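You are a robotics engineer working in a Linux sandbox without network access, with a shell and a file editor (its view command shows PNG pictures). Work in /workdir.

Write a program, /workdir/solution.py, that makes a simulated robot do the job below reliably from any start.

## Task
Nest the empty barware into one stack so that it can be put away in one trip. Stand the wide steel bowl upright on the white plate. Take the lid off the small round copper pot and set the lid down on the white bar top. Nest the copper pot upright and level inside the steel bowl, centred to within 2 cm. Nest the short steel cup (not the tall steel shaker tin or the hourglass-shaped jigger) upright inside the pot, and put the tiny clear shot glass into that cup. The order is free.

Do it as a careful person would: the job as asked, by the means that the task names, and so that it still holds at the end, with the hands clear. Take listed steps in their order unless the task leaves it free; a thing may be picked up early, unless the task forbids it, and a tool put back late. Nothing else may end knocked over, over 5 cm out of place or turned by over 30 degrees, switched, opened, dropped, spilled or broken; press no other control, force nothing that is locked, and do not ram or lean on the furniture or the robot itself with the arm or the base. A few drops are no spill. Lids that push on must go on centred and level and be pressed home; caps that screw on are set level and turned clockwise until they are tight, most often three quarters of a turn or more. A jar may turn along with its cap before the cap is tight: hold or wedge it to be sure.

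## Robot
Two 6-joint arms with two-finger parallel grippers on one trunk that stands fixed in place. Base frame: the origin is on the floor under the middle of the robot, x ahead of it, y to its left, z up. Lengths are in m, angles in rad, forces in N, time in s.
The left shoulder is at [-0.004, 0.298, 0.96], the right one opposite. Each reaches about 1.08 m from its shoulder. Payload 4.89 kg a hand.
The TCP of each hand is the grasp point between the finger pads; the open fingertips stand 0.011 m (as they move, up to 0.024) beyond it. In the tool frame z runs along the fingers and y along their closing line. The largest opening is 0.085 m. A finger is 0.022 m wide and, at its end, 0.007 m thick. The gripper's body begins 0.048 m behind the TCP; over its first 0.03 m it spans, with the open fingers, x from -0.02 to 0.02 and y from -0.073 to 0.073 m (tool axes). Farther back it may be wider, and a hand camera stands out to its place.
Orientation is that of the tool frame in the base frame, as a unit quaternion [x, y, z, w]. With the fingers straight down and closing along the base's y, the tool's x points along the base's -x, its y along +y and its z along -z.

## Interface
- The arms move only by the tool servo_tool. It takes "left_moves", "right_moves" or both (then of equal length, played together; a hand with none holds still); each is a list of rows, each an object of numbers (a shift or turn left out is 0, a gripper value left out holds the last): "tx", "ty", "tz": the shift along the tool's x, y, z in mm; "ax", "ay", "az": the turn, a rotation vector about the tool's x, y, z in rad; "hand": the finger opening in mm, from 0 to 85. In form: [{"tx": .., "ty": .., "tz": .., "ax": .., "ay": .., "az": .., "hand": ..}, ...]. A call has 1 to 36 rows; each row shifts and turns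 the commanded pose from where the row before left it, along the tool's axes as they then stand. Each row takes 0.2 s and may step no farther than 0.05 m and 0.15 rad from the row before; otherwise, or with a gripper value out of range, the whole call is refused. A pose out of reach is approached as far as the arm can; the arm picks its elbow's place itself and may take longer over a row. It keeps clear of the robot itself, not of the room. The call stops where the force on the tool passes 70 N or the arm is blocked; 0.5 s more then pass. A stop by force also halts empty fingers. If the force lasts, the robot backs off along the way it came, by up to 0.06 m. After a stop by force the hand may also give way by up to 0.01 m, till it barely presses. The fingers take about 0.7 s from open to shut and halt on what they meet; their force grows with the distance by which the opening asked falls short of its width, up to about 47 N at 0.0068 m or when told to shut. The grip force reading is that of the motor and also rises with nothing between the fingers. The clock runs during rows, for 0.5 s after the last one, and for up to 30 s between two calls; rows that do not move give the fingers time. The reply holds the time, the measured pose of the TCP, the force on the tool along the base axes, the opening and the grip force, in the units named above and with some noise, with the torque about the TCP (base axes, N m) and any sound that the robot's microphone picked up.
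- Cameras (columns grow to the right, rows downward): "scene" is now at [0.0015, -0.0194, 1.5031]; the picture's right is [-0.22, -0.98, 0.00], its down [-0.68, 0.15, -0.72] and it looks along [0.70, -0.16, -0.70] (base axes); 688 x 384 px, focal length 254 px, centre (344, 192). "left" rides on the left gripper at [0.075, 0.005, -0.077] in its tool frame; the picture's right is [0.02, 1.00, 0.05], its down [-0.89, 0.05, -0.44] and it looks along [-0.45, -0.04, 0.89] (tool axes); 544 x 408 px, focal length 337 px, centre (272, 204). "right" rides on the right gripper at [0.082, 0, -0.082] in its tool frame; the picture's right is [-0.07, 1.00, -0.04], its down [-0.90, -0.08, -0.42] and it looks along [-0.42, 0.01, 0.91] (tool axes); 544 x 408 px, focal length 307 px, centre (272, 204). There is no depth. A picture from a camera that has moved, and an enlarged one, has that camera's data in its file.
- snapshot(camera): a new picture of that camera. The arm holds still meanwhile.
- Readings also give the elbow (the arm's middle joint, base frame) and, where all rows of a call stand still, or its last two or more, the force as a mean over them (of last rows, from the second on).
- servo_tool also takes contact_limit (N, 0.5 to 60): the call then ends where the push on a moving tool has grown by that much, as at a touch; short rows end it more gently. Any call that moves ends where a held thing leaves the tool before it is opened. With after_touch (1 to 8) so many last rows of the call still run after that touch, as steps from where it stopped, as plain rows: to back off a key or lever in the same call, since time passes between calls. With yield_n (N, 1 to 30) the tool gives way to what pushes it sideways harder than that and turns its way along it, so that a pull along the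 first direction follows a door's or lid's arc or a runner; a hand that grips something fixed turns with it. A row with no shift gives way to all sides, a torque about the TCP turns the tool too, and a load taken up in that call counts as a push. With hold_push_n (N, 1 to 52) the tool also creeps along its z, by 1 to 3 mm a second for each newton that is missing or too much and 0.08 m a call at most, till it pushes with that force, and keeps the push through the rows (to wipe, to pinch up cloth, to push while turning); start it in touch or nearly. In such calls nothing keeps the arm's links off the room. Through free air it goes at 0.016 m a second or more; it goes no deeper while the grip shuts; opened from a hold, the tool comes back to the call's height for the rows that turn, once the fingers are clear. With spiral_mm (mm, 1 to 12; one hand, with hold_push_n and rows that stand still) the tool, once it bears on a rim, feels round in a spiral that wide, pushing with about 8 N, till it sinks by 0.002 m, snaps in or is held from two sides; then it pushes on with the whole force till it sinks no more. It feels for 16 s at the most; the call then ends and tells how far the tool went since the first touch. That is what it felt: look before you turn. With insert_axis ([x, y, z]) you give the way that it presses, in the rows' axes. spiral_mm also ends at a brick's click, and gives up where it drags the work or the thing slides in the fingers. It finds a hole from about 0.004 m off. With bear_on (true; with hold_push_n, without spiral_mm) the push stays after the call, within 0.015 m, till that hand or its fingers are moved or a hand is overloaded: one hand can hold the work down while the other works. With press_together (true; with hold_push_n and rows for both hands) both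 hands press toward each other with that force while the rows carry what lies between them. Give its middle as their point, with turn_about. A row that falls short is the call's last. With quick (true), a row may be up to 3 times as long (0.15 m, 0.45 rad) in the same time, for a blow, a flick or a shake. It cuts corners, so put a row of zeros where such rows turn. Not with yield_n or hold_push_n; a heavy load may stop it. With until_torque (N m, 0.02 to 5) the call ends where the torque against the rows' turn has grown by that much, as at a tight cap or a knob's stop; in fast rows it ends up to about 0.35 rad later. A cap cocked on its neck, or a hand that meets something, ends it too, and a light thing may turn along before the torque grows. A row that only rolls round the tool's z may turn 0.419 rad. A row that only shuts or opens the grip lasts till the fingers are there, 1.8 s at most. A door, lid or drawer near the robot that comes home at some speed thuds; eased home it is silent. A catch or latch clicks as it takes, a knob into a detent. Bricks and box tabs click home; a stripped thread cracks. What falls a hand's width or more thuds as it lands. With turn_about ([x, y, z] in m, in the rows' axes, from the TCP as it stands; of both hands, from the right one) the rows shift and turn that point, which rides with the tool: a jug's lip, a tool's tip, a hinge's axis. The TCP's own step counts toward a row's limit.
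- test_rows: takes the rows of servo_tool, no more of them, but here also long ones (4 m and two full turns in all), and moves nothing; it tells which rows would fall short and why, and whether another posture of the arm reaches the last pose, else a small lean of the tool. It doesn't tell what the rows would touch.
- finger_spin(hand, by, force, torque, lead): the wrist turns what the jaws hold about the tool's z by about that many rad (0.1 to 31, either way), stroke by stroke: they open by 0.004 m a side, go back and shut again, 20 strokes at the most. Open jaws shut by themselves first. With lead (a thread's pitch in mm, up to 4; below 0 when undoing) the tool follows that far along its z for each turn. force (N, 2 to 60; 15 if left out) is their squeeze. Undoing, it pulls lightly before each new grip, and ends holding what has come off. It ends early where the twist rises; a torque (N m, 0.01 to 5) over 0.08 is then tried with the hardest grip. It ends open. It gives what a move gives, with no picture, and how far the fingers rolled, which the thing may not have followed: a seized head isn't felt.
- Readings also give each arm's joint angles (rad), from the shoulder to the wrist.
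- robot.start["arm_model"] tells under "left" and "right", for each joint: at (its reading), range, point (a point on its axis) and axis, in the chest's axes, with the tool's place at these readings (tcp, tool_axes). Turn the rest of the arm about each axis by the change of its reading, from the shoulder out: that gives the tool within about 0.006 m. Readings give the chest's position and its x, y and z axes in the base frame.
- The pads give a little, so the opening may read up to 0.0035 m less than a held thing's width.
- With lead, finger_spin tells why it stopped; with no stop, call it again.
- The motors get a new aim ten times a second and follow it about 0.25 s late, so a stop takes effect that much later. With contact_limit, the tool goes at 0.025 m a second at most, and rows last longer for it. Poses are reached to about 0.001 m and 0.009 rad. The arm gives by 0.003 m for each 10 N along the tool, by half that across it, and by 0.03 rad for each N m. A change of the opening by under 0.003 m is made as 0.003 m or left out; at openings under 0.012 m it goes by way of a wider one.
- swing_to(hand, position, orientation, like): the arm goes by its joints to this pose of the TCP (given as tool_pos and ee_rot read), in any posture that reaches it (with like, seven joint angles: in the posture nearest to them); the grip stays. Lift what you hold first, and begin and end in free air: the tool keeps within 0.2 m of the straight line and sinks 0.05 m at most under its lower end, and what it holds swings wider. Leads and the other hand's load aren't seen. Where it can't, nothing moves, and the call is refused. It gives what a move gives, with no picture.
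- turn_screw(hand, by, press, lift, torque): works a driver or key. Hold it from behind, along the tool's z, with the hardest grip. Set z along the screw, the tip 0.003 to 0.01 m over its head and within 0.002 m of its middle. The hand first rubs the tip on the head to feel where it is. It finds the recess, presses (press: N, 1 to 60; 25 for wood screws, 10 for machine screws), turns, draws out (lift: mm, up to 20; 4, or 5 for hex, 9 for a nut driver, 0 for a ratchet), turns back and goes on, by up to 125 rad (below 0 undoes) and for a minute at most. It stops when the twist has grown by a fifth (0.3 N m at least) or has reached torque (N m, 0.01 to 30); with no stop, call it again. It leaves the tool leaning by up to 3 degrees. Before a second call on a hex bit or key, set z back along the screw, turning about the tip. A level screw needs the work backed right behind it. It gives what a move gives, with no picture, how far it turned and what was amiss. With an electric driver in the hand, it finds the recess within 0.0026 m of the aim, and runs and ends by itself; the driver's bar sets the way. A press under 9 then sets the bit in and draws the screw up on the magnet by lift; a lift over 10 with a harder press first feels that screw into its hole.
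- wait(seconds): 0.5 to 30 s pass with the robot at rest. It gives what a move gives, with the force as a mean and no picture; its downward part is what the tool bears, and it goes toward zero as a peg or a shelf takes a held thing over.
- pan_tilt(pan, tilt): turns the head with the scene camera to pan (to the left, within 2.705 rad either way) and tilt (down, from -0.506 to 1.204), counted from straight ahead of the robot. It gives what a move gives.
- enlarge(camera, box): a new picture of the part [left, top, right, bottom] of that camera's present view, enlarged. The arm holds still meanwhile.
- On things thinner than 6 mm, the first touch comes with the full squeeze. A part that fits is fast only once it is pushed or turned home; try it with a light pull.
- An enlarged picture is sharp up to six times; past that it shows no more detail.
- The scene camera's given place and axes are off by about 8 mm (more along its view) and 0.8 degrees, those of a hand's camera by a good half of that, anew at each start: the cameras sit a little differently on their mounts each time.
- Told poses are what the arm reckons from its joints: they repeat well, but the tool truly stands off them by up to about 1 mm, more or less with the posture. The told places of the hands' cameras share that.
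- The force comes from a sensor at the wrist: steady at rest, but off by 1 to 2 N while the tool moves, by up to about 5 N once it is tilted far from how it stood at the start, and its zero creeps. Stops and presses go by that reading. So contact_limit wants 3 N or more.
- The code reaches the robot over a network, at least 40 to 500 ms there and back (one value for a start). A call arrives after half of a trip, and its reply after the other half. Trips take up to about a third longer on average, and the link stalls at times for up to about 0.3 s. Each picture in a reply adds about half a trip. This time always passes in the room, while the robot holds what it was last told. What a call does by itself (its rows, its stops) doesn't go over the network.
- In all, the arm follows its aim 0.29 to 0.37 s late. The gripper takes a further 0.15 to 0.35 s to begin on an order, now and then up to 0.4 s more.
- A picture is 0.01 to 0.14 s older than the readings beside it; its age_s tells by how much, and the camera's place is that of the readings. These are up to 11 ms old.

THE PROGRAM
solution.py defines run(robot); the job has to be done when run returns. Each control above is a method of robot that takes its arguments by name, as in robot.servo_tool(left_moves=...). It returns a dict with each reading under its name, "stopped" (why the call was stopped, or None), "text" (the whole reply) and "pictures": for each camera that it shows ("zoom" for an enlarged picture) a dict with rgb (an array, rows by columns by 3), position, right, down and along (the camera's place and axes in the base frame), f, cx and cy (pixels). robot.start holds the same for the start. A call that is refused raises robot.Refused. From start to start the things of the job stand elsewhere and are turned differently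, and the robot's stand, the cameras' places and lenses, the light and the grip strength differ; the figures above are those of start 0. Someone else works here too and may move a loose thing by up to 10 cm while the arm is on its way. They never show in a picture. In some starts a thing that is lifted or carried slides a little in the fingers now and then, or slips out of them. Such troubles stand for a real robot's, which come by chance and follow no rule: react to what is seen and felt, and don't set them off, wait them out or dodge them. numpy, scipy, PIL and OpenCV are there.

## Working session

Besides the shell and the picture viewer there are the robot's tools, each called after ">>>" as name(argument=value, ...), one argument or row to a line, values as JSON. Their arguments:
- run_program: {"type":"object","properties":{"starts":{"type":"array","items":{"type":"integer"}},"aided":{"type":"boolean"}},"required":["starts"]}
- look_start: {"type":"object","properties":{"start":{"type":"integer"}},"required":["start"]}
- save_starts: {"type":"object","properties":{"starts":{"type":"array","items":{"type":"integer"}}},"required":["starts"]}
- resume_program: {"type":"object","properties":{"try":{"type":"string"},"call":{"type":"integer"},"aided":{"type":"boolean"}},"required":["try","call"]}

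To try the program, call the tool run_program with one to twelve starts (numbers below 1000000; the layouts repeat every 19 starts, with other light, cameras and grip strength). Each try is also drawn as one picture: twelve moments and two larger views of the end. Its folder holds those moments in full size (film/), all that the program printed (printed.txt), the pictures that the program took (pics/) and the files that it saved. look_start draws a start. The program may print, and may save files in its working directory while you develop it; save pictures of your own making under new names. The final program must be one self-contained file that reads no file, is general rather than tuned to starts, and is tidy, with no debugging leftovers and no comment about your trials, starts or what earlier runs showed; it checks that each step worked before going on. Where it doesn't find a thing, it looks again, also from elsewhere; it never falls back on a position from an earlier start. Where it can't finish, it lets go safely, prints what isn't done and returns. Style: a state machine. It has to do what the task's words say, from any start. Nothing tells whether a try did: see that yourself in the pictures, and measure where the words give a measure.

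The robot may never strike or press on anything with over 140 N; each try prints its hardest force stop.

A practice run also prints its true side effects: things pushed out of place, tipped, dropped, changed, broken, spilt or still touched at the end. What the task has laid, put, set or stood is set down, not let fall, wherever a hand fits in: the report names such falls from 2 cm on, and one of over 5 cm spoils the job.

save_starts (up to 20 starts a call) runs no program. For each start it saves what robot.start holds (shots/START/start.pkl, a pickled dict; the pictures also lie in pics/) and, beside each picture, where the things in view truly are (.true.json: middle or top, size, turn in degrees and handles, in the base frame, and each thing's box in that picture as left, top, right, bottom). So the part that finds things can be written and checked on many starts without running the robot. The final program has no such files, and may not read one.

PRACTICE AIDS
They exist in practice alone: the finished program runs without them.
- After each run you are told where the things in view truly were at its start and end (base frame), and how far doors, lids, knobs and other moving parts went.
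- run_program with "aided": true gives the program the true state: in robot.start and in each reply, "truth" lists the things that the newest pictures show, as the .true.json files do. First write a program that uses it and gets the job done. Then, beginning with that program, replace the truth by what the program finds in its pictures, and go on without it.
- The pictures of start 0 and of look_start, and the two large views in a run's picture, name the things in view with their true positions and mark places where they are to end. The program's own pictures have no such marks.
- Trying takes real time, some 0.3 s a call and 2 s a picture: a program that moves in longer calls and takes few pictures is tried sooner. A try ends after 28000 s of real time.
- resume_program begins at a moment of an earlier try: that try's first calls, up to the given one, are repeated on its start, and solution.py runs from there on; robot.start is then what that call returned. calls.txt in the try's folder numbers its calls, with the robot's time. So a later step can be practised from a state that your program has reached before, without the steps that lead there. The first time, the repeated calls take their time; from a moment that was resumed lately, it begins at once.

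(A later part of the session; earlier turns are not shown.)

>>> run_program(
  starts=[0,1,4,7,8,14],
  aided=true,
)

```text
start 0: the program ran to its end; ended at 184 s after 123 calls; force stops 0; side effects: none; picture: runs/014_start0/film.png
truly, at the start (base frame, m): steel ice bowl middle [0.764, -0.332, 0.944], turned 94.0 degrees; side plate middle [0.743, -0.055, 0.908], turned -87.0 degrees; copper lid middle [0.798, 0.171, 0.981], turned -32.0 degrees; white bar top top [0.875, -0.206, 0.898], turned -96.0 degrees; copper pot middle [0.798, 0.171, 0.934], turned -32.0 degrees; steel julep cup middle [0.571, -0.267, 0.952], turned -45.0 degrees; shot glass middle [0.621, 0.084, 0.928], turned 25.0 degrees; orange curacao bottle cap middle [0.635, 0.236, 1.14], turned 164.0 degrees; orange curacao bottle middle [0.635, 0.236, 1.022], turned 164.0 degrees
truly, at the end (base frame, m): steel ice bowl middle [0.744, -0.059, 0.95], turned 139.0 degrees; side plate middle [0.744, -0.059, 0.908], turned -87.0 degrees; copper lid middle [0.719, 0.46, 0.914], turned -46.0 degrees; white bar top top [0.875, -0.206, 0.898], turned -96.0 degrees; copper pot middle [0.749, -0.06, 0.945], turned 99.0 degrees; ice bowl top [0.744, -0.059, 0.909], turned 139.0 degrees; steel julep cup middle [0.75, -0.06, 0.967], turned -30.0 degrees; copper pot top [0.749, -0.06, 0.913], turned 99.0 degrees; orange curacao bottle cap middle [0.635, 0.236, 1.14], turned 164.0 degrees; walnut amaro bottle cap middle [0.746, -0.54, 1.19], turned -169.0 degrees
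The barware is nested.

start 1: the program ran to its end; ended at 249 s after 154 calls; force stops 0; side effects: copper pot lid was dropped, not set down; copper lid was let fall 7 cm into its place; picture: runs/014_start1/film.png
truly, at the start (base frame, m): steel ice bowl middle [0.632, -0.372, 0.942], turned 7.0 degrees; side plate middle [0.801, -0.06, 0.907], turned -149.0 degrees; copper lid middle [0.799, 0.286, 0.98], turned -69.0 degrees; white bar top top [0.925, -0.18, 0.897], turned -93.0 degrees; copper pot middle [0.799, 0.286, 0.933], turned -69.0 degrees; ice bowl top [0.632, -0.372, 0.901], turned 7.0 degrees; steel julep cup middle [0.611, -0.081, 0.951], turned -6.0 degrees; shot glass middle [0.661, 0.266, 0.927], turned -89.0 degrees; coffee liqueur bottle stopper middle [0.681, 0.125, 1.128], turned -53.0 degrees; coffee liqueur bottle middle [0.681, 0.125, 1.013], turned -53.0 degrees
truly, at the end (base frame, m): steel ice bowl middle [0.801, -0.06, 0.949], turned 21.0 degrees; side plate middle [0.801, -0.06, 0.907], turned -149.0 degrees; copper lid middle [0.887, 0.513, 0.913], turned 97.0 degrees; white bar top top [0.925, -0.18, 0.897], turned -93.0 degrees; copper pot middle [0.799, 0.286, 0.933], turned -70.0 degrees; steel julep cup middle [0.611, -0.081, 0.951], turned -6.0 degrees; copper pot top [0.799, 0.286, 0.901], turned -70.0 degrees; shot glass middle [0.661, 0.266, 0.927], turned -89.0 degrees; coffee liqueur bottle stopper middle [0.681, 0.125, 1.128], turned -53.0 degrees
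The copper lid slipped from the fingers.
Not done: set the lid down on the bar top; nest the copper pot in the bowl; nest the steel cup in the pot; put the shot glass into the cup

start 4: the program ran to its end; ended at 177 s after 114 calls; force stops 0; side effects: none; picture: runs/014_start4/film.png
truly, at the start (base frame, m): steel ice bowl middle [1.013, -0.421, 0.952], turned -112.0 degrees; side plate middle [0.821, -0.032, 0.917], turned -86.0 degrees; copper lid middle [0.713, 0.319, 0.99], turned 150.0 degrees; white bar top top [0.967, -0.149, 0.907], turned -91.0 degrees; copper pot middle [0.713, 0.319, 0.943], turned 150.0 degrees; steel julep cup middle [0.651, -0.252, 0.961], turned 56.0 degrees; shot glass middle [0.889, 0.206, 0.937], turned -62.0 degrees; black rum bottle cap middle [0.864, 0.505, 1.152], turned -62.0 degrees
truly, at the end (base frame, m): steel ice bowl middle [0.82, -0.031, 0.959], turned -146.0 degrees; side plate middle [0.82, -0.031, 0.917], turned -85.0 degrees; copper lid middle [0.719, 0.161, 0.923], turned 134.0 degrees; white bar top top [0.967, -0.149, 0.907], turned -91.0 degrees; copper pot middle [0.822, -0.031, 0.954], turned 153.0 degrees; ice bowl top [0.82, -0.031, 0.918], turned -146.0 degrees; steel julep cup middle [0.821, -0.03, 0.976], turned 25.0 degrees; copper pot top [0.822, -0.031, 0.922], turned 153.0 degrees; shot glass middle [0.823, -0.028, 0.956], turned -49.0 degrees
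The barware is nested.

start 7: the program ran to its end; ended at 219 s after 153 calls; force stops 0; side effects: none; picture: runs/014_start7/film.png
truly, at the start (base frame, m): steel ice bowl middle [0.962, -0.27, 0.949], turned -77.0 degrees; side plate middle [0.821, 0.124, 0.913], turned 14.0 degrees; copper lid middle [0.764, 0.448, 0.986], turned 138.0 degrees; white bar top top [0.976, 0.014, 0.903], turned -86.0 degrees; copper pot middle [0.764, 0.448, 0.939], turned 138.0 degrees; steel julep cup middle [0.685, -0.14, 0.957], turned -4.0 degrees; shot glass middle [0.649, 0.12, 0.933], turned -13.0 degrees
truly, at the end (base frame, m): steel ice bowl middle [0.821, 0.124, 0.955], turned -63.0 degrees; side plate middle [0.821, 0.124, 0.913], turned 14.0 degrees; copper lid middle [0.773, 0.468, 0.986], turned 137.0 degrees; white bar top top [0.976, 0.014, 0.903], turned -86.0 degrees; copper pot middle [0.771, 0.467, 0.939], turned 138.0 degrees; steel julep cup middle [0.685, -0.14, 0.957], turned -4.0 degrees; shot glass middle [0.649, 0.12, 0.933], turned -13.0 degrees; rested tequila bottle stopper middle [0.637, 0.599, 1.225], turned -114.0 degrees
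Not done: set the lid down on the bar top; nest the copper pot in the bowl; nest the steel cup in the pot; put the shot glass into the cup

start 8: the program ran to its end; ended at 186 s after 115 calls; force stops 0; side effects: none; picture: runs/014_start8/film.png
truly, at the start (base frame, m): steel ice bowl middle [0.867, -0.48, 0.942], turned 119.0 degrees; side plate middle [0.805, -0.006, 0.907], turned -95.0 degrees; copper lid middle [0.816, 0.248, 0.979], turned 38.0 degrees; white bar top top [0.938, -0.132, 0.897], turned -90.0 degrees; copper pot middle [0.816, 0.248, 0.933], turned 38.0 degrees; steel julep cup middle [0.665, -0.235, 0.951], turned 24.0 degrees; shot glass middle [0.752, 0.378, 0.927], turned 10.0 degrees; mint amaro bottle cap middle [0.65, -0.431, 1.173], turned -68.0 degrees
truly, at the end (base frame, m): steel ice bowl middle [0.803, -0.004, 0.948], turned 10.0 degrees; side plate middle [0.803, -0.004, 0.907], turned -96.0 degrees; copper lid middle [0.691, 0.16, 0.912], turned 25.0 degrees; white bar top top [0.938, -0.132, 0.897], turned -90.0 degrees; copper pot middle [0.803, -0.002, 0.943], turned 51.0 degrees; ice bowl top [0.803, -0.004, 0.907], turned 10.0 degrees; steel julep cup middle [0.802, -0.003, 0.965], turned 37.0 degrees; copper pot top [0.803, -0.002, 0.911], turned 51.0 degrees; shot glass middle [0.801, 0.007, 0.945], turned -23.0 degrees; mint amaro bottle cap middle [0.65, -0.431, 1.173], turned -68.0 degrees; blackcurrant liqueur bottle cap middle [0.823, -0.291, 1.187], turned -166.0 degrees
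The barware is nested.

start 14: the program ran to its end; ended at 166 s after 117 calls; force stops 0; side effects: none; picture: runs/014_start14/film.png
truly, at the start (base frame, m): steel ice bowl middle [0.932, -0.266, 0.935], turned 102.0 degrees; side plate middle [0.848, -0.034, 0.9], turned 72.0 degrees; copper lid middle [0.737, 0.244, 0.972], turned -108.0 degrees; white bar top top [0.964, -0.18, 0.89], turned -93.0 degrees; copper pot middle [0.737, 0.244, 0.926], turned -108.0 degrees; steel julep cup middle [0.646, -0.339, 0.944], turned 47.0 degrees; shot glass middle [0.647, 0.013, 0.92], turned -97.0 degrees
truly, at the end (base frame, m): steel ice bowl middle [0.848, -0.032, 0.942], turned 146.0 degrees; side plate middle [0.848, -0.032, 0.9], turned 72.0 degrees; copper lid middle [0.87, 0.369, 0.905], turned -108.0 degrees; white bar top top [0.964, -0.18, 0.89], turned -93.0 degrees; copper pot middle [0.852, -0.031, 0.936], turned -106.0 degrees; ice bowl top [0.848, -0.032, 0.9], turned 146.0 degrees; steel julep cup middle [0.849, -0.03, 0.958], turned 36.0 degrees; copper pot top [0.852, -0.031, 0.904], turned -106.0 degrees
The barware is nested.
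```

```bash
cd /workdir && python3 dev/sm.py 014; wc -l dev/src/*.py; cat dev/lg.sh dev/mk.sh dev/ed.py
```

```text
0 e2.6 | bowl r grasp(w25.5,z23.1) bowl~58.2 | bowl r | lid l c7.6 | pot l c8.7 | cup r | glass r low16.7/f37
1 e227.1 | bowl r | lid l SLIP7 SEARCH(2/0) | lid l grasp(w0.0,z-8.9) | lid l grasp(w0.0,z-10.2) | lid l grasp(w0.0,z-9.5) | lid l grasp(w0.0,z-8.3) | lid l grasp(w0.0,z-9.3) | lid l grasp(w0.0,z-9.1) | lid l grasp(w0.0,z-9.1) | lid l c4.3 grasp(w0.0,z-9.2) | lid l c5.0 153 t242 GIVE_UP
4 e2.0 | bowl r | lid l c4.1 | pot l | cup r | glass l low16.3/f35
7 e1.9 | bowl r | lid l c8.3 grasp(w0.0,z5.3) | lid l c8.4 grasp(w0.0,z7.6) | lid l c8.6 grasp(w0.0,z5.9) | lid l c8.5 grasp(w0.0,z7.0) | lid l c8.7 grasp(w0.0,z6.7) | lid l c9.0 grasp(w0.0,z6.0) | lid l c9.8 grasp(w0.0,z7.2) | lid l c9.7 grasp(w0.0,z6.7) | lid l c10.5 grasp(w0.0,z6.9) | lid l c10.5 152 t214 GIVE_UP
8 e4.9 | bowl r | lid l c4.6 | pot l | cup l | glass l low18.0/f28
14 e2.7 | bowl r bowl~68.8 | bowl r | lid l | pot l | cup r | glass r low17.4/f36
  154 dev/src/p1_base.py
  154 dev/src/p2_arm.py
  288 dev/src/p3_vision.py
  127 dev/src/p4_bar.py
  204 dev/src/p5_plan.py
  342 dev/src/p6_job.py
 1269 total
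#!/bin/sh
# compact log
grep -vE "^[0-9]+ t[0-9]+ (APPROACH|AIM|ALIGN|VERIFY|RELEASE)$" $1/log.txt | sed -E 's/(steel|copper|white|shot) //g; s/; the commanded.*//; s/^ +/  /' | cut -c1-150
#!/bin/sh
# mk.sh [debug]
cd /workdir/dev; python3 build.py
if [ -n "$1" ]; then cat sol.py debug_tail.py $2 > ../solution.py; else cp sol.py ../solution.py; fi
python3 -m py_compile ../solution.py; rm -rf ../__pycache__
def sub(f, a, b, n=1):
    p='/workdir/dev/'+(f if f.endswith('.py') else __import__('glob').glob(f'/workdir/dev/src/{f}*.py')[0][13:]); s=open(p).read()
    assert a in s, (f, a[:60]); open(p,'w').write(s.replace(a,b,n))
def cut(f, a, b, new):
    p=__import__('glob').glob(f'/workdir/dev/src/{f}*.py')[0]; s=open(p).read(); i=s.index(a); j=s.index(b,i)
    open(p,'w').write(s[:i]+new+s[j:])
```

```bash
cd /workdir && cat dev/src/p1_base.py dev/src/p2_arm.py
```

```text
"""Nest the barware: bowl on the plate, lid off the pot, pot in the bowl, cup in the pot, glass in the cup.

Every piece is round, so it is found by fitting its rim to the edges in several pictures. The same
fit corrects the cameras' mounts and gives the height of the bar top; all else that stands there goes
into a height map. Pieces are pinched by their wall (the lid by its knob), carried low and set down by
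touch. The state machine is the class Job at the end of the file.
"""
from collections import Counter
from dataclasses import dataclass, field, replace
from enum import Enum, auto
from itertools import product

import cv2
import numpy as np
from scipy import ndimage, sparse
from scipy.optimize import least_squares
from scipy.sparse.csgraph import dijkstra
from scipy.spatial.transform import Rotation, Slerp

UP = np.array([0.0, 0.0, 1.0])
FINGERS_DOWN = np.diag([-1.0, 1.0, -1.0])
WIDEST = 0.085  # opening of the fingers
WORK_MIDDLE = np.array([0.85, 0.0, 0.9])  # roughly the middle of a counter in front of the robot


# ---------------------------------------------------------------- geometry

def norm(vectors):
    return np.sqrt((vectors * vectors).sum(-1))


def unit(vectors):
    return vectors / np.maximum(norm(vectors), 1e-12)[..., None]


def turn(axis, angle=1.0):
    """Rotation matrices about the axes by the angles; leading dimensions are broadcast."""
    vectors = np.asarray(axis, float) * np.asarray(angle, float)[..., None]
    return Rotation.from_rotvec(vectors.reshape(-1, 3)).as_matrix().reshape(vectors.shape + (3,))


def apply(matrices, vectors):
    return (matrices @ vectors[..., None])[..., 0]


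def attitude(yaw=0.0, lean=0.0, roll=0.0):
    """Tool axes with the fingers down, then leaning ahead in the direction yaw."""
    return turn(UP, yaw) @ turn([0, -1, 0], lean) @ turn(UP, roll) @ FINGERS_DOWN


def fingertip(width):
    """How far the fingertips stand beyond the TCP at this opening."""
    return np.sqrt(0.0575 ** 2 - (width / 2 - 0.0057) ** 2) - 0.033


def disc(radius):
    return cv2.getStructuringElement(cv2.MORPH_ELLIPSE, (2 * radius + 1, 2 * radius + 1))


# ---------------------------------------------------------------- the pieces

@dataclass(frozen=True)
class Kind:
    """Nominal measures of a piece; its true rim is measured in the pictures."""
    name: str
    radius: float           # of the rim
    height: float           # of the rim above the foot
    foot: float             # radius of the foot
    floor: float = 0.004    # by how much it raises what stands in it
    flare: float = 0.0      # outward lean of the wall at the rim
    inset: float = 0.0      # middle of the wall, inward from the rim as seen
    bite: float = 0.028     # how far below the top the fingertips hold it
    opening: float = 0.022  # of the fingers as they come down on it
    knob: float = 0.0       # top of the knob above the rim


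PLATE = Kind('white plate', 0.0995, 0.0186, 0.065, floor=0.006)
BOWL = Kind('steel bowl', 0.083, 0.090, 0.060, flare=0.17, inset=0.0013, opening=0.026)
LID = Kind('copper lid', 0.054, 0.009, 0.054, bite=0.009, opening=0.030, knob=0.022)
POT = Kind('copper pot', 0.051, 0.072, 0.055, flare=-0.07, inset=-0.0005)
CUP = Kind('steel cup', 0.0397, 0.1065, 0.0355, flare=0.075, inset=0.0012)
GLASS = Kind('shot glass', 0.0237, 0.0605, 0.0175, flare=0.115, inset=0.0022, bite=0.012)
STACK = (PLATE, BOWL, POT, CUP, GLASS)
LID_SEAT = 0.0045  # the lid's rim above the rim of the pot that it covers


@dataclass
class Piece:
    """A piece at some place: the centre and radius of its rim, and the way its mouth points."""
    kind: Kind
    centre: np.ndarray
    radius: float
    axis: np.ndarray = field(default_factory=UP.copy)

    @classmethod
    def standing(cls, kind, place, level):
        return cls(kind, np.r_[place[:2], level + kind.height], kind.radius)

    @classmethod
    def on_its_side(cls, kind, place, level, heading):
        rise = np.arctan2(kind.radius - kind.foot, kind.height)
        axis = turn(UP, heading) @ [np.cos(rise), 0, np.sin(rise)]
        return cls(kind, np.r_[place[:2], level + kind.radius + 0.001], kind.radius, axis)

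    @property
    def lying(self):
        return self.axis[2] < 0.75

    @property
    def middle(self):
        return self.centre - self.axis * self.kind.height / 2

    @property
    def frame(self):
        """Axes with z along the mouth; of a lying piece, y is level and x points down."""
        y = unit(np.cross(UP, self.axis) if self.lying else np.cross(self.axis, [1, 0, 0]))
        return np.array([np.cross(y, self.axis), y, self.axis]).T

    def circles(self):
        return (self.centre, self.radius), (self.centre - self.kind.height * self.axis, self.kind.foot)

    def spokes(self, count):
        angles = (np.arange(count) + 0.5) * 2 * np.pi / count
        return np.stack([np.cos(angles), np.sin(angles)], 1) @ self.frame[:, :2].T

    def hull(self):
        spokes = self.spokes(12)
        return np.concatenate([centre + radius * spokes for centre, radius in self.circles()])

    def outline(self, eye):
        """Points and tangents of the edges to fit: the rim, and of a lying piece its foot and sides too."""
        spokes = self.spokes(60)
        around = np.roll(spokes, -15, 0)
        rim, foot = (centre + radius * spokes for centre, radius in self.circles())
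        if not self.lying:
            return rim, around
        facing = ((eye - rim) * spokes).sum(1) > 0
        mouth_seen = (eye - self.middle) @ self.axis > 0
        parts = [(points[seen], around[seen])
                 for points, seen in ((rim, facing | mouth_seen), (foot, facing | ~mouth_seen))]
        flank = unit(np.cross(self.axis, eye - self.centre))
        for side in (flank, -flank) if facing.any() else ():
            top, bottom = (centre + radius * side for centre, radius in self.circles())
            parts.append((np.linspace(top, bottom, 24), np.tile(unit(top - bottom), (24, 1))))
        return tuple(np.concatenate(part) for part in zip(*parts))

    def shifted(self, shift):
        return replace(self, centre=self.centre + shift)

    def apart(self, other):
        """Level distance between the middles of two pieces."""
        return norm((self.middle - other.middle)[:2])


# ---------------------------------------------------------------- the arms

@dataclass
class Pose:
    """Place and axes of a frame, or arrays of them."""
    place: np.ndarray
    axes: np.ndarray

    def __matmul__(self, local):
        return Pose(self.place + apply(self.axes, local.place), self.axes @ local.axes)

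    def __getitem__(self, index):
        shape = np.broadcast_shapes(self.place.shape[:-1], self.axes.shape[:-2])
        return Pose(np.broadcast_to(self.place, shape + (3,))[index], np.broadcast_to(self.axes, shape + (3, 3))[index])

    def points(self, local):
        return self.place[..., None, :] + local @ np.swapaxes(self.axes, -1, -2)

    def shifted(self, shift):
        return Pose(self.place + shift, self.axes)

    def raised(self, height):
        return self.shifted(np.multiply.outer(height, UP))


class Arm:
    """One arm: its readings, its geometry and its moves."""

    SLACK = 0.008  # of the reach that is left unused
    # x, y, z in the tool frame and radius: knuckles, camera, box behind it, gripper body, wrist
    HAND = np.array([[0, 0.025, -0.035, 0.022], [0, -0.025, -0.035, 0.022], [0, 0.04, -0.065, 0.025],
                     [0, -0.04, -0.065, 0.025], [0.08, 0, -0.085, 0.03], [-0.046, 0, -0.095, 0.025],
                     [0, 0, -0.09, 0.042], [0, 0, -0.14, 0.045], [0, 0, -0.19, 0.045], [0, 0, -0.245, 0.052]])

    def __init__(self, robot, side, readings):
        self.robot, self.side, self.readings = robot, side, readings
        model = robot.start['arm_model'][side]
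        joints, axes = np.array(model['point']), np.array(model['axis'])
        self.base = joints[0] + robot.start['chest position']
        self.upper, self.fore = (norm(np.cross(joints[b] - joints[a], axes[1])) for a, b in ((1, 3), (3, 4)))
        self.fore_offset, self.wrist_offset = (joints[4:6] - joints[0]) @ axes[1]
        self.wrist = abs((joints[6] - joints[5]) @ axes[5])
        self.tool = abs((model['tcp'] - joints[5]) @ axes[6])

    @property
    def pose(self):
        return Pose(np.array(self.readings[f'{self.side}_tool_pos']),
                    Rotation.from_quat(self.readings[f'{self.side}_ee_rot']).as_matrix())

    @property
    def width(self):
        return self.readings[f'{self.side}_width']

    def mirrored(self, place, yaw, lean, roll):
        """This arm's version of a pose that is given for the left arm."""
        sign = np.sign(self.base[1])
        return Pose(np.multiply(place, (1, sign, 1)), attitude(sign * yaw, lean, sign * roll))

    def posture(self, pose):
        """With the elbow up: reach to spare, the first and last joint's angle, and the arm's plane and wrist."""
        wrist = pose.place - self.tool * pose.axes[..., 2] - self.base
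        heading = (np.arctan2(wrist[..., 1], wrist[..., 0])
                   - np.arcsin(np.clip(self.wrist_offset / norm(wrist[..., :2]), -1, 1)))
        normal = np.stack([-np.sin(heading), np.cos(heading), 0 * heading], -1)
        link = unit(np.cross(pose.axes[..., 2], normal))
        roll = np.arctan2((pose.axes[..., 1] * link).sum(-1), -(pose.axes[..., 0] * link).sum(-1))
        wrist = wrist - self.wrist * link - self.wrist_offset * normal
        return self.upper + self.fore - norm(wrist), heading, roll, normal, wrist

    def spheres(self, pose):
        """Centres and radii of spheres that cover the hand behind its fingers, the wrist and the forearm."""
        *_, normal, wrist = self.posture(pose)
        span = norm(wrist)[..., None]
        cosine = np.clip((self.upper ** 2 + span ** 2 - self.fore ** 2) / (2 * self.upper * span), -1, 1)
        elbow = self.upper / span * (cosine * wrist + np.sqrt(1 - cosine ** 2) * np.cross(wrist, normal))
        arm = [wrist + part * self.wrist_offset * normal for part in (1, 0.5)]
        arm += [wrist + part * (elbow - wrist) + self.fore_offset * normal for part in np.linspace(0, 1, 7)]
        return (np.concatenate([pose.points(self.HAND[:, :3]), self.base + np.stack(arm, -2)], -2),
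                np.r_[self.HAND[:, 3], [0.052] * 8, 0.07])

    def covers(self):
        """Sets of points whose hulls hold the fingers and, apart from them, the rest of the arm."""
        half, tip = self.width / 2, fingertip(self.width) + 0.005
        pad = list(product((-0.016, 0.016), (half - 0.005, half + 0.018), (tip, tip - 0.05)))
        knuckle = [(x, y, z) for x in (-0.025, 0.025) for y, z in
                   ((half - 0.005, tip - 0.043), (half + 0.038, tip - 0.049), (0.075, -0.07), (0.01, -0.06))]
        fingers = [self.pose.points(np.multiply(part, (1, side, 1))) for part in (pad, knuckle) for side in (1, -1)]
        ball = unit(np.array(list(product((-1.0, 0.0, 1.0), repeat=3))))
        return fingers, [centre + 1.15 * radius * ball for centre, radius in zip(*self.spheres(self.pose))]

    def within_reach(self, pose, pivot):
        """The pose, tipped toward the shoulder about a point in the tool frame as far as reach asks; and the angle."""
        pivot = pose.place + apply(pose.axes, pivot)
        hinge = unit(np.cross(pivot - self.base, UP))
        tipped, angle = pose, 0.0
        for _ in range(5):
            angle = np.clip(angle + (self.SLACK - self.posture(tipped)[0]) / 0.27, 0, 1)
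            tilt = turn(hinge, angle)
            tipped = Pose(pivot + apply(tilt, pose.place - pivot), tilt @ pose.axes)
        return tipped, angle

    def swing(self, start, end, part):
        """The tool's axes at parts of the way from start to end, turning the way that keeps the wrist off its stop."""
        *_, z, w = Rotation.from_matrix(end.axes @ start.axes.T).as_quat()
        (_, heading0, roll0, *_), (_, heading1, roll1, *_) = self.posture(start), self.posture(end)
        yaw = np.unwrap([heading1 - heading0 - roll1 + roll0, 2 * np.arctan2(z, w)])[1]
        tilt = Rotation.from_matrix(turn(UP, -yaw) @ end.axes @ start.axes.T).as_rotvec()
        return turn(UP, part * yaw) @ turn(tilt, part) @ start.axes

    def way(self, goal, cruise):
        """Poses that take the hand up to the height of cruise, across, and down to the goal."""
        rise, fall = (pose.raised(np.linspace(0, max(cruise - pose.place[2], 0), 5)) for pose in (self.pose, goal))
        parts = np.linspace(0, 1, 7)
        across = Pose(np.linspace(rise.place[-1], fall.place[-1], len(parts)), self.swing(self.pose, goal, parts))
        return [pose for leg in (rise, across, fall[::-1]) for pose in self.within_reach(leg, np.zeros(3))[0]]

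    def rows(self, poses, step):
        """Rows for servo_tool that lead at an even pace from the present pose along these."""
        poses = [self.pose, *poses]
        places = np.array([pose.place for pose in poses])
        turns = Rotation.from_matrix([pose.axes for pose in poses])
        lengths = np.maximum(norm(np.diff(places, axis=0)) / step, (turns[:-1].inv() * turns[1:]).magnitude() / 0.14)
        marks = np.r_[0, np.cumsum(lengths + 1e-6)]
        stops = np.linspace(0, marks[-1], int(marks[-1]) + 2)
        places = np.array([np.interp(stops, marks, coordinate) for coordinate in places.T]).T
        turns = Slerp(marks, turns)(stops)
        back = turns[:-1].inv()
        rows = np.c_[1000 * back.apply(np.diff(places, axis=0)), (back * turns[1:]).as_rotvec()]
        return [dict(zip(('tx', 'ty', 'tz', 'ax', 'ay', 'az'), row)) for row in rows.tolist()]

    def move(self, poses, step=0.045, opening=None, **limits):
        """Go along the poses, setting the opening half way; returns why the move stopped early, or None."""
        rows = self.rows(poses, step) + [{}]
        if opening is not None:
            rows[len(rows) // 2]['hand'] = 1000 * opening
        return play({self: rows}, **limits)

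    def grip(self, opening):
        play({self: [{'hand': 1000 * opening}, {}]})


def play(rows, **limits):
    """Run the rows of one or both arms in as many calls as they need; returns why they stopped early, or None."""
    count = max(map(len, rows.values()))
    arm = next(iter(rows))
    for first in range(0, count, 36):
        moves = {f'{each.side}_moves': (own + [{}] * (count - len(own)))[first:first + 36] for each, own in rows.items()}
        reply = arm.robot.servo_tool(**moves, **limits)
        arm.readings.update(reply)
        if reply['stopped']:
            return reply['stopped']
    return None
```

```bash
cd /workdir && cat dev/src/p3_vision.py
```

```text
# ---------------------------------------------------------------- pictures

class Mount:
    """How a camera sits off its told place: a shift and a turn in its own axes."""

    def __init__(self, shift, angle):
        self.error = np.zeros(6)
        self.spread = np.array([shift, shift, 2 * shift, angle, angle, angle])


class View:
    """One picture with its edges; `covers` are sets of points whose hulls hide the scene."""

    def __init__(self, picture, mount, covers=()):
        self.told_place, self.told_axes = camera_pose(picture)
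        self.mount = mount
        self.f = picture['f']
        self.middle = np.array([picture['cx'], picture['cy']]) - 0.5
        self.image = cv2.GaussianBlur(np.asarray(picture['rgb'], np.float32), (0, 0), 1.0)
        self.clear = np.ones(self.image.shape[:2], np.uint8)
        for points in covers:
            pixels, depth = self.project(points)
            if depth.min() > 0.005:
                cv2.fillConvexPoly(self.clear, cv2.convexHull(pixels.astype(np.int32)), 0)
        colours = self.image[::3, ::3].reshape(-1, 3)
        self.white = np.median(colours[colours.sum(1) >= np.percentile(colours.sum(1), 78)], 0) + 1
        self.find_edges()

    def pose(self):
        error = self.mount.error
        return self.told_place + self.told_axes @ error[:3], self.told_axes @ cv2.Rodrigues(error[3:])[0]

    def project(self, points):
        place, axes = self.pose()
        local = (points - place) @ axes
        return self.middle + self.f * local[..., :2] / np.maximum(local[..., 2:], 1e-3), local[..., 2]

    def lookup(self, image, points):
        """The image's values where the points show; zero outside the picture."""
        pixels, depth = self.project(points)
        u, v = np.moveaxis(np.rint(pixels).astype(int), -1, 0)
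        rows, columns = self.clear.shape
        values = image[np.clip(v, 0, rows - 1), np.clip(u, 0, columns - 1)]
        values[(depth < 0.01) | (u < 2) | (u >= columns - 2) | (v < 2) | (v >= rows - 2)] = 0
        return values

    def pixel(self, point):
        """What a pixel spans at that point."""
        return norm(point - self.told_place) / self.f

    def find_edges(self):
        """Each edge pixel becomes a ray and the normal of the plane through the camera and the edge."""
        layers = self.image @ np.float32([[0.33, 0.4], [0.34, -0.2], [0.33, -0.2]])
        du, dv = (cv2.Scharr(layers, cv2.CV_32F, *order) / 32 for order in ((1, 0), (0, 1)))
        steeper = np.hypot(du, dv).argmax(-1)[..., None]
        du, dv = (np.take_along_axis(d, steeper, -1)[..., 0] for d in (du, dv))
        self.slope = np.hypot(du, dv)
        grain = np.percentile(np.append(self.slope[layers[..., 0] < 245], 0), 15)
        faint = np.clip(2.5 * grain, 1.0, 3.0)
        edges = cv2.Canny((du * 64).astype(np.int16), (dv * 64).astype(np.int16),
                          64 * faint, 115 * faint, L2gradient=True)
        v, u = np.nonzero(np.pad((edges * self.clear)[3:-3, 3:-3], 3))
        normal = unit(np.stack([du[v, u], dv[v, u]], 1))
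        before, at, after = (ndimage.map_coordinates(self.slope, [v + k * normal[:, 1], u + k * normal[:, 0]], order=1)
                             for k in (-1, 0, 1))
        peak = np.clip(0.5 * (before - after) / np.minimum(before - 2 * at + after, -1e-6), -0.6, 0.6)
        xy = (np.stack([u, v], 1) + peak[:, None] * normal - self.middle) / self.f
        self.rays = unit(np.c_[xy, np.ones(len(xy))])
        self.normals = unit(np.c_[normal, -(normal * xy).sum(1)])
        self.strength = at / (at + 2 * faint)

    def trace(self, piece, slack=0.0):
        """Edges along the piece's outline: outline index, weight, gap, and in camera axes its way and point."""
        place, axes = self.pose()
        points, tangents = piece.outline(place)
        points = (points - place) @ axes
        band = 0.0022 + 1.2 * self.pixel(piece.centre) + slack
        sights, distance = unit(points), norm(points)
        toward = unit(sights.mean(0))
        cone = np.arccos(min((sights @ toward).min(), 1)) + band / distance.min()
        edge = np.nonzero(self.rays @ toward > np.cos(cone))[0]
        index = (self.rays[edge] @ sights.T).argmax(1)
        miss = (self.rays[edge] - sights[index]) * distance[index, None]
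        near = norm(miss) < band + 0.06 * piece.radius
        edge, index = edge[near], index[near]
        across = unit(np.cross(points, tangents @ axes))[index]
        gap = (miss[near] * across).sum(1)
        askew = 1 - (across * self.normals[edge]).sum(1) ** 2
        weight = self.strength[edge] * np.clip(1 - (gap / band) ** 2, 0, 1) ** 2 * np.clip(1 - askew / 0.1, 0, 1)
        return index, weight, gap, across, points[index]

    def support(self, piece, slack=0.0):
        """The share of the piece's outline that edges bear out."""
        seen = self.lookup(self.clear, piece.outline(self.pose()[0])[0]) > 0
        if seen.mean() < 0.2:
            return 0.0
        index, weight, *_ = self.trace(piece, slack)
        best = np.zeros(len(seen))
        np.maximum.at(best, index, weight)
        return np.minimum(best / 0.55, 1)[seen].sum() / max(seen.sum(), 0.55 * len(seen))

    def colour_suits(self, piece):
        """Whether the inside of the rim looks like that kind of piece when it is empty."""
        points = piece.centre + piece.radius * np.concatenate([part * piece.spokes(16) for part in (0.35, 0.6, 0.8)])
        points = points[self.lookup(self.clear, points) > 0]
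        if not len(points):
            return False
        colour = self.lookup(self.image, points) / self.white
        copper = ((colour[:, 0] - colour[:, 1]) / (colour.sum(1) + 0.15) > 0.09).mean()
        tinted = (tint(colour) > 0.12).mean()
        dark, dim = ((colour.mean(1) < level).mean() for level in (0.45, 0.68))
        return {PLATE: tinted < 0.3 and dark < 0.25, BOWL: tinted < 0.3 and dim > 0.2,
                LID: copper > 0.5, POT: copper > 0.4,
                CUP: tinted < 0.3 and dark > 0.2, GLASS: tinted < 0.5 and dark < 0.4}[piece.kind]

    def plain(self):
        """Per pixel: 0 hidden, 1 busy, 2 in a wide even area, 3 in such an area that is white."""
        colour = self.image / self.white
        grey = colour.mean(-1)
        detail = np.abs(grey - cv2.medianBlur(np.clip(grey * 180, 0, 255).astype(np.uint8), 11) / 180)
        busy = (self.slope > 0.018 * self.white.mean()) | (detail > 0.035) | (tint(colour) > 0.055) | (grey < 0.55)
        busy = cv2.morphologyEx(busy.astype(np.uint8), cv2.MORPH_OPEN, np.ones((2, 2), np.uint8))
        areas, _ = ndimage.label(cv2.morphologyEx(busy, cv2.MORPH_CLOSE, disc(9)) == 0)
        size = np.bincount(areas.ravel())
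        shade = np.bincount(areas.ravel(), grey.ravel()) / np.maximum(size, 1)
        code = np.where(size > 4000, 2 + (shade > 0.8), 1).astype(np.uint8)
        code[0] = 1
        return cv2.erode(code[areas], disc(2)) * self.clear


def tint(colour):
    return np.ptp(colour, axis=-1) / (colour.sum(-1) + 0.4)


def camera_pose(picture):
    axes = np.array([picture[key] for key in ('right', 'down', 'along')], float).T
    return np.array(picture['position'], float), Rotation.from_matrix(axes).as_matrix()


# ---------------------------------------------------------------- fitting pieces to pictures

# How far a piece is likely to be off a guess: level, in height, in radius, in tilt.
SLID = (0.02, 0.0003, 0.0002, 0.003)
ASKEW = (0.02, 0.01, 0.0002, 0.1)
ENOUGH = 0.22  # evidence from one good view
SURE = 0.45


def evidence(views, piece):
    """How well the views agree on the piece; chance edges bear out about half an outline."""
    return sum(max(view.support(piece) - 0.5, 0) for view in views)


def fit(sightings, slacks, freedom, mounts=()):
    """Move each (piece, views) onto its edges, within shrinking slacks; the given mounts are corrected too.

    freedom is how far a piece is likely to be off: level, in height, in radius, in tilt.
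    """
    pieces = [piece for piece, _ in sightings]
    first_mount = 7 * len(pieces)
    spread = np.concatenate([np.repeat(freedom, (2, 1, 1, 3))] * len(pieces) + [m.spread for m in mounts])
    total = np.concatenate([np.zeros(first_mount)] + [m.error for m in mounts])
    for slack in slacks:
        stiffness, pull = np.diag(1 / spread ** 2), total / spread ** 2
        for number, piece in enumerate(pieces):
            for view in sightings[number][1]:
                index, weight, gap, across, points = view.trace(piece, slack)
                if len(index) < 5:
                    continue
                weight = weight / (np.bincount(index, weight)[index] + 0.3) / (0.0015 + view.pixel(piece.centre)) ** 2
                place, axes = view.pose()
                way, spoke = across @ axes.T, points @ axes.T + place - piece.centre
                slopes = -np.hstack([way, (way * unit(spoke)).sum(1)[:, None], np.cross(spoke, way)])
                columns = 7 * number + np.arange(7)
                if view.mount in mounts:
                    slopes = np.hstack([slopes, across, np.cross(points, across)])
                    columns = np.r_[columns, first_mount + 6 * mounts.index(view.mount) + np.arange(6)]
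                stiffness[np.ix_(columns, columns)] += slopes.T @ (slopes * weight[:, None])
                pull[columns] += slopes.T @ (gap * weight)
        step = -np.linalg.solve(stiffness, pull)
        total += step
        pieces = [Piece(p.kind, p.centre + d[:3], p.radius + d[3], cv2.Rodrigues(d[4:])[0] @ p.axis)
                  for p, d in zip(pieces, step[:first_mount].reshape(-1, 7))]
        for mount, error in zip(mounts, total[first_mount:].reshape(-1, 6)):
            mount.error = error.copy()
    return pieces


def likely_places(views, guess, span, most):
    """Copies of the guess, shifted level by up to span, to where most edges vote for its circles."""
    cell = 0.001 + 0.025 * guess.radius + 0.001 * guess.lying
    half = int(span / cell)
    votes = np.zeros((2 * half + 1) ** 2)
    for view in views:
        place, axes = view.pose()
        rays, normals = view.rays @ axes.T, view.normals @ axes.T
        outward = unit(normals - np.outer(normals @ guess.axis, guess.axis))
        for (centre, radius), scale in product(guess.circles()[:1 + guess.lying], (-1.04, -0.96, 0.96, 1.04)):
            spot = centre + scale * radius * outward
            distance = (spot[:, 2] - place[2]) / np.minimum(rays[:, 2], -1e-3)
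            cells = np.rint((place + distance[:, None] * rays - spot)[:, :2] / cell).astype(int)
            inside = (np.abs(cells) <= half).all(1)
            np.add.at(votes, (cells[inside] + half) @ [2 * half + 1, 1],
                      (view.strength ** 2 * distance / view.f)[inside])
    votes = votes.reshape(2 * half + 1, -1).astype(np.float32)
    votes = cv2.GaussianBlur(votes, (0, 0), 1.6) - cv2.GaussianBlur(votes, (0, 0), 5)
    i, j = np.nonzero((votes == cv2.dilate(votes, np.ones((5, 5)))) & (votes > 0))
    return [guess.shifted([(i[k] - half) * cell, (j[k] - half) * cell, 0]) for k in np.argsort(-votes[i, j])[:most]]


def first_sightings(views, guess):
    """(view, piece) for each view that shows the piece, found view by view as the mounts are still unknown."""
    hits = []
    for view in views:
        for piece in likely_places([view], guess, 0.75, 6):
            piece, = fit([(piece, [view])], guess.radius * np.array([0.1, 0.06, 0.03, 0, 0]),
                         (0.02, 1e-5, 0.1 * guess.radius, 1e-5))
            support = view.support(piece)
            if support > 0.68 and abs(piece.radius / guess.radius - 1) < 0.12 and view.colour_suits(piece):
                hits.append((support - 0.55, view, piece))
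    hits.sort(key=lambda hit: hit[0])
    groups = [{hit[1]: hit for hit in hits if hit[2].apart(seed) < 0.04}.values() for _, _, seed in hits]
    best = max(groups, key=lambda group: sum(hit[0] for hit in group), default=())
    return [hit[1:] for hit in best] if len(best) >= 2 else []


def reconcile(groups, mounts):
    """One piece for each group of sightings, with the mounts' errors set so that the sightings agree."""
    owner = [number for number, group in enumerate(groups) for _ in group]
    views, sighted = zip(*[sighting for group in groups for sighting in group])
    camera = [mounts.index(view.mount) for view in views]
    places, axes = np.array([v.told_place for v in views]), np.array([v.told_axes.T for v in views])
    seen = np.array([(piece.centre - view.pose()[0]) @ view.pose()[1] for view, piece in zip(views, sighted)])
    size = np.array([piece.radius for piece in sighted]) / norm(seen)
    spread = np.array([mount.spread for mount in mounts])

    def unpack(x):
        return x[:spread.size].reshape(-1, 6) * spread, x[spread.size:].reshape(-1, 4) / 100

    def misfit(x, tolerance):
        errors, rims = unpack(x)
        errors, rims = errors[camera], rims[owner]
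        local = apply(turn(-errors[:, 3:]), apply(axes, rims[:, :3] - places) - errors[:, :3])
        miss = np.c_[local - unit(seen) * norm(local)[:, None], size * norm(local) - rims[:, 3]] / 0.0012
        excess = (norm(miss)[:, None] / tolerance) ** 2 + 1e-9
        return np.r_[(miss * np.sqrt(np.log1p(excess) / excess)).ravel(), x[:spread.size]]

    rims = [np.median([np.r_[piece.centre, piece.radius] for _, piece in group], 0) for group in groups]
    x = np.r_[np.zeros(spread.size), 100 * np.ravel(rims)]
    for tolerance in (8, 2):
        x = least_squares(misfit, x, args=(tolerance,), max_nfev=30).x
    errors, rims = unpack(x)
    for mount, error in zip(mounts, errors):
        mount.error = error
    return [Piece(group[0][1].kind, rim[:3], rim[3]) for group, rim in zip(groups, rims)]


def find_all(views, mounts):
    """All pieces as they stand at first, with the mounts corrected on the way; None if one isn't seen."""
    levels = {PLATE: 0, BOWL: 0, CUP: 0, GLASS: 0, LID: POT.height + LID_SEAT - LID.height}
    groups = [first_sightings(views, Piece.standing(kind, WORK_MIDDLE, WORK_MIDDLE[2] + level))
              for kind, level in levels.items()]
    if not all(groups):
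        return None
    sightings = [(piece, [view for view in views if view.support(piece) > 0.5]) for piece in reconcile(groups, mounts)]
    pieces = {piece.kind: piece for piece in fit(sightings, [0] * 5, (0.05, 0.05, 0.02, 1e-5), mounts)}
    if min(evidence(views, piece) for piece in pieces.values()) < 0.5:
        return None
    lid = pieces[LID]
    pieces[POT] = Piece(POT, lid.centre - LID_SEAT * UP, POT.radius * lid.radius / LID.radius)
    return pieces


def refine(views, piece, freedom):
    """The piece fitted to the views that show it, and the evidence for it."""
    for slacks in ((0.004, 0.003, 0.002), (0.001, 0, 0)):
        showing = [view for view in views if view.support(piece, slacks[0]) > 0.4]
        piece, = fit([(piece, showing)], slacks, freedom)
    return piece, evidence(views, piece)


def search(views, guesses, span, freedom):
    """The best (piece, evidence) of several poses, each tried within span of its place, best first."""
    places = [piece for guess in guesses for piece in likely_places(views, guess, span, 4)]
    places.sort(key=lambda piece: -sum(max(view.support(piece, 0.002) - 0.4, 0) for view in views))
    return sorted((refine(views, piece, freedom) for piece in places[:12]), key=lambda found: -found[1])
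```

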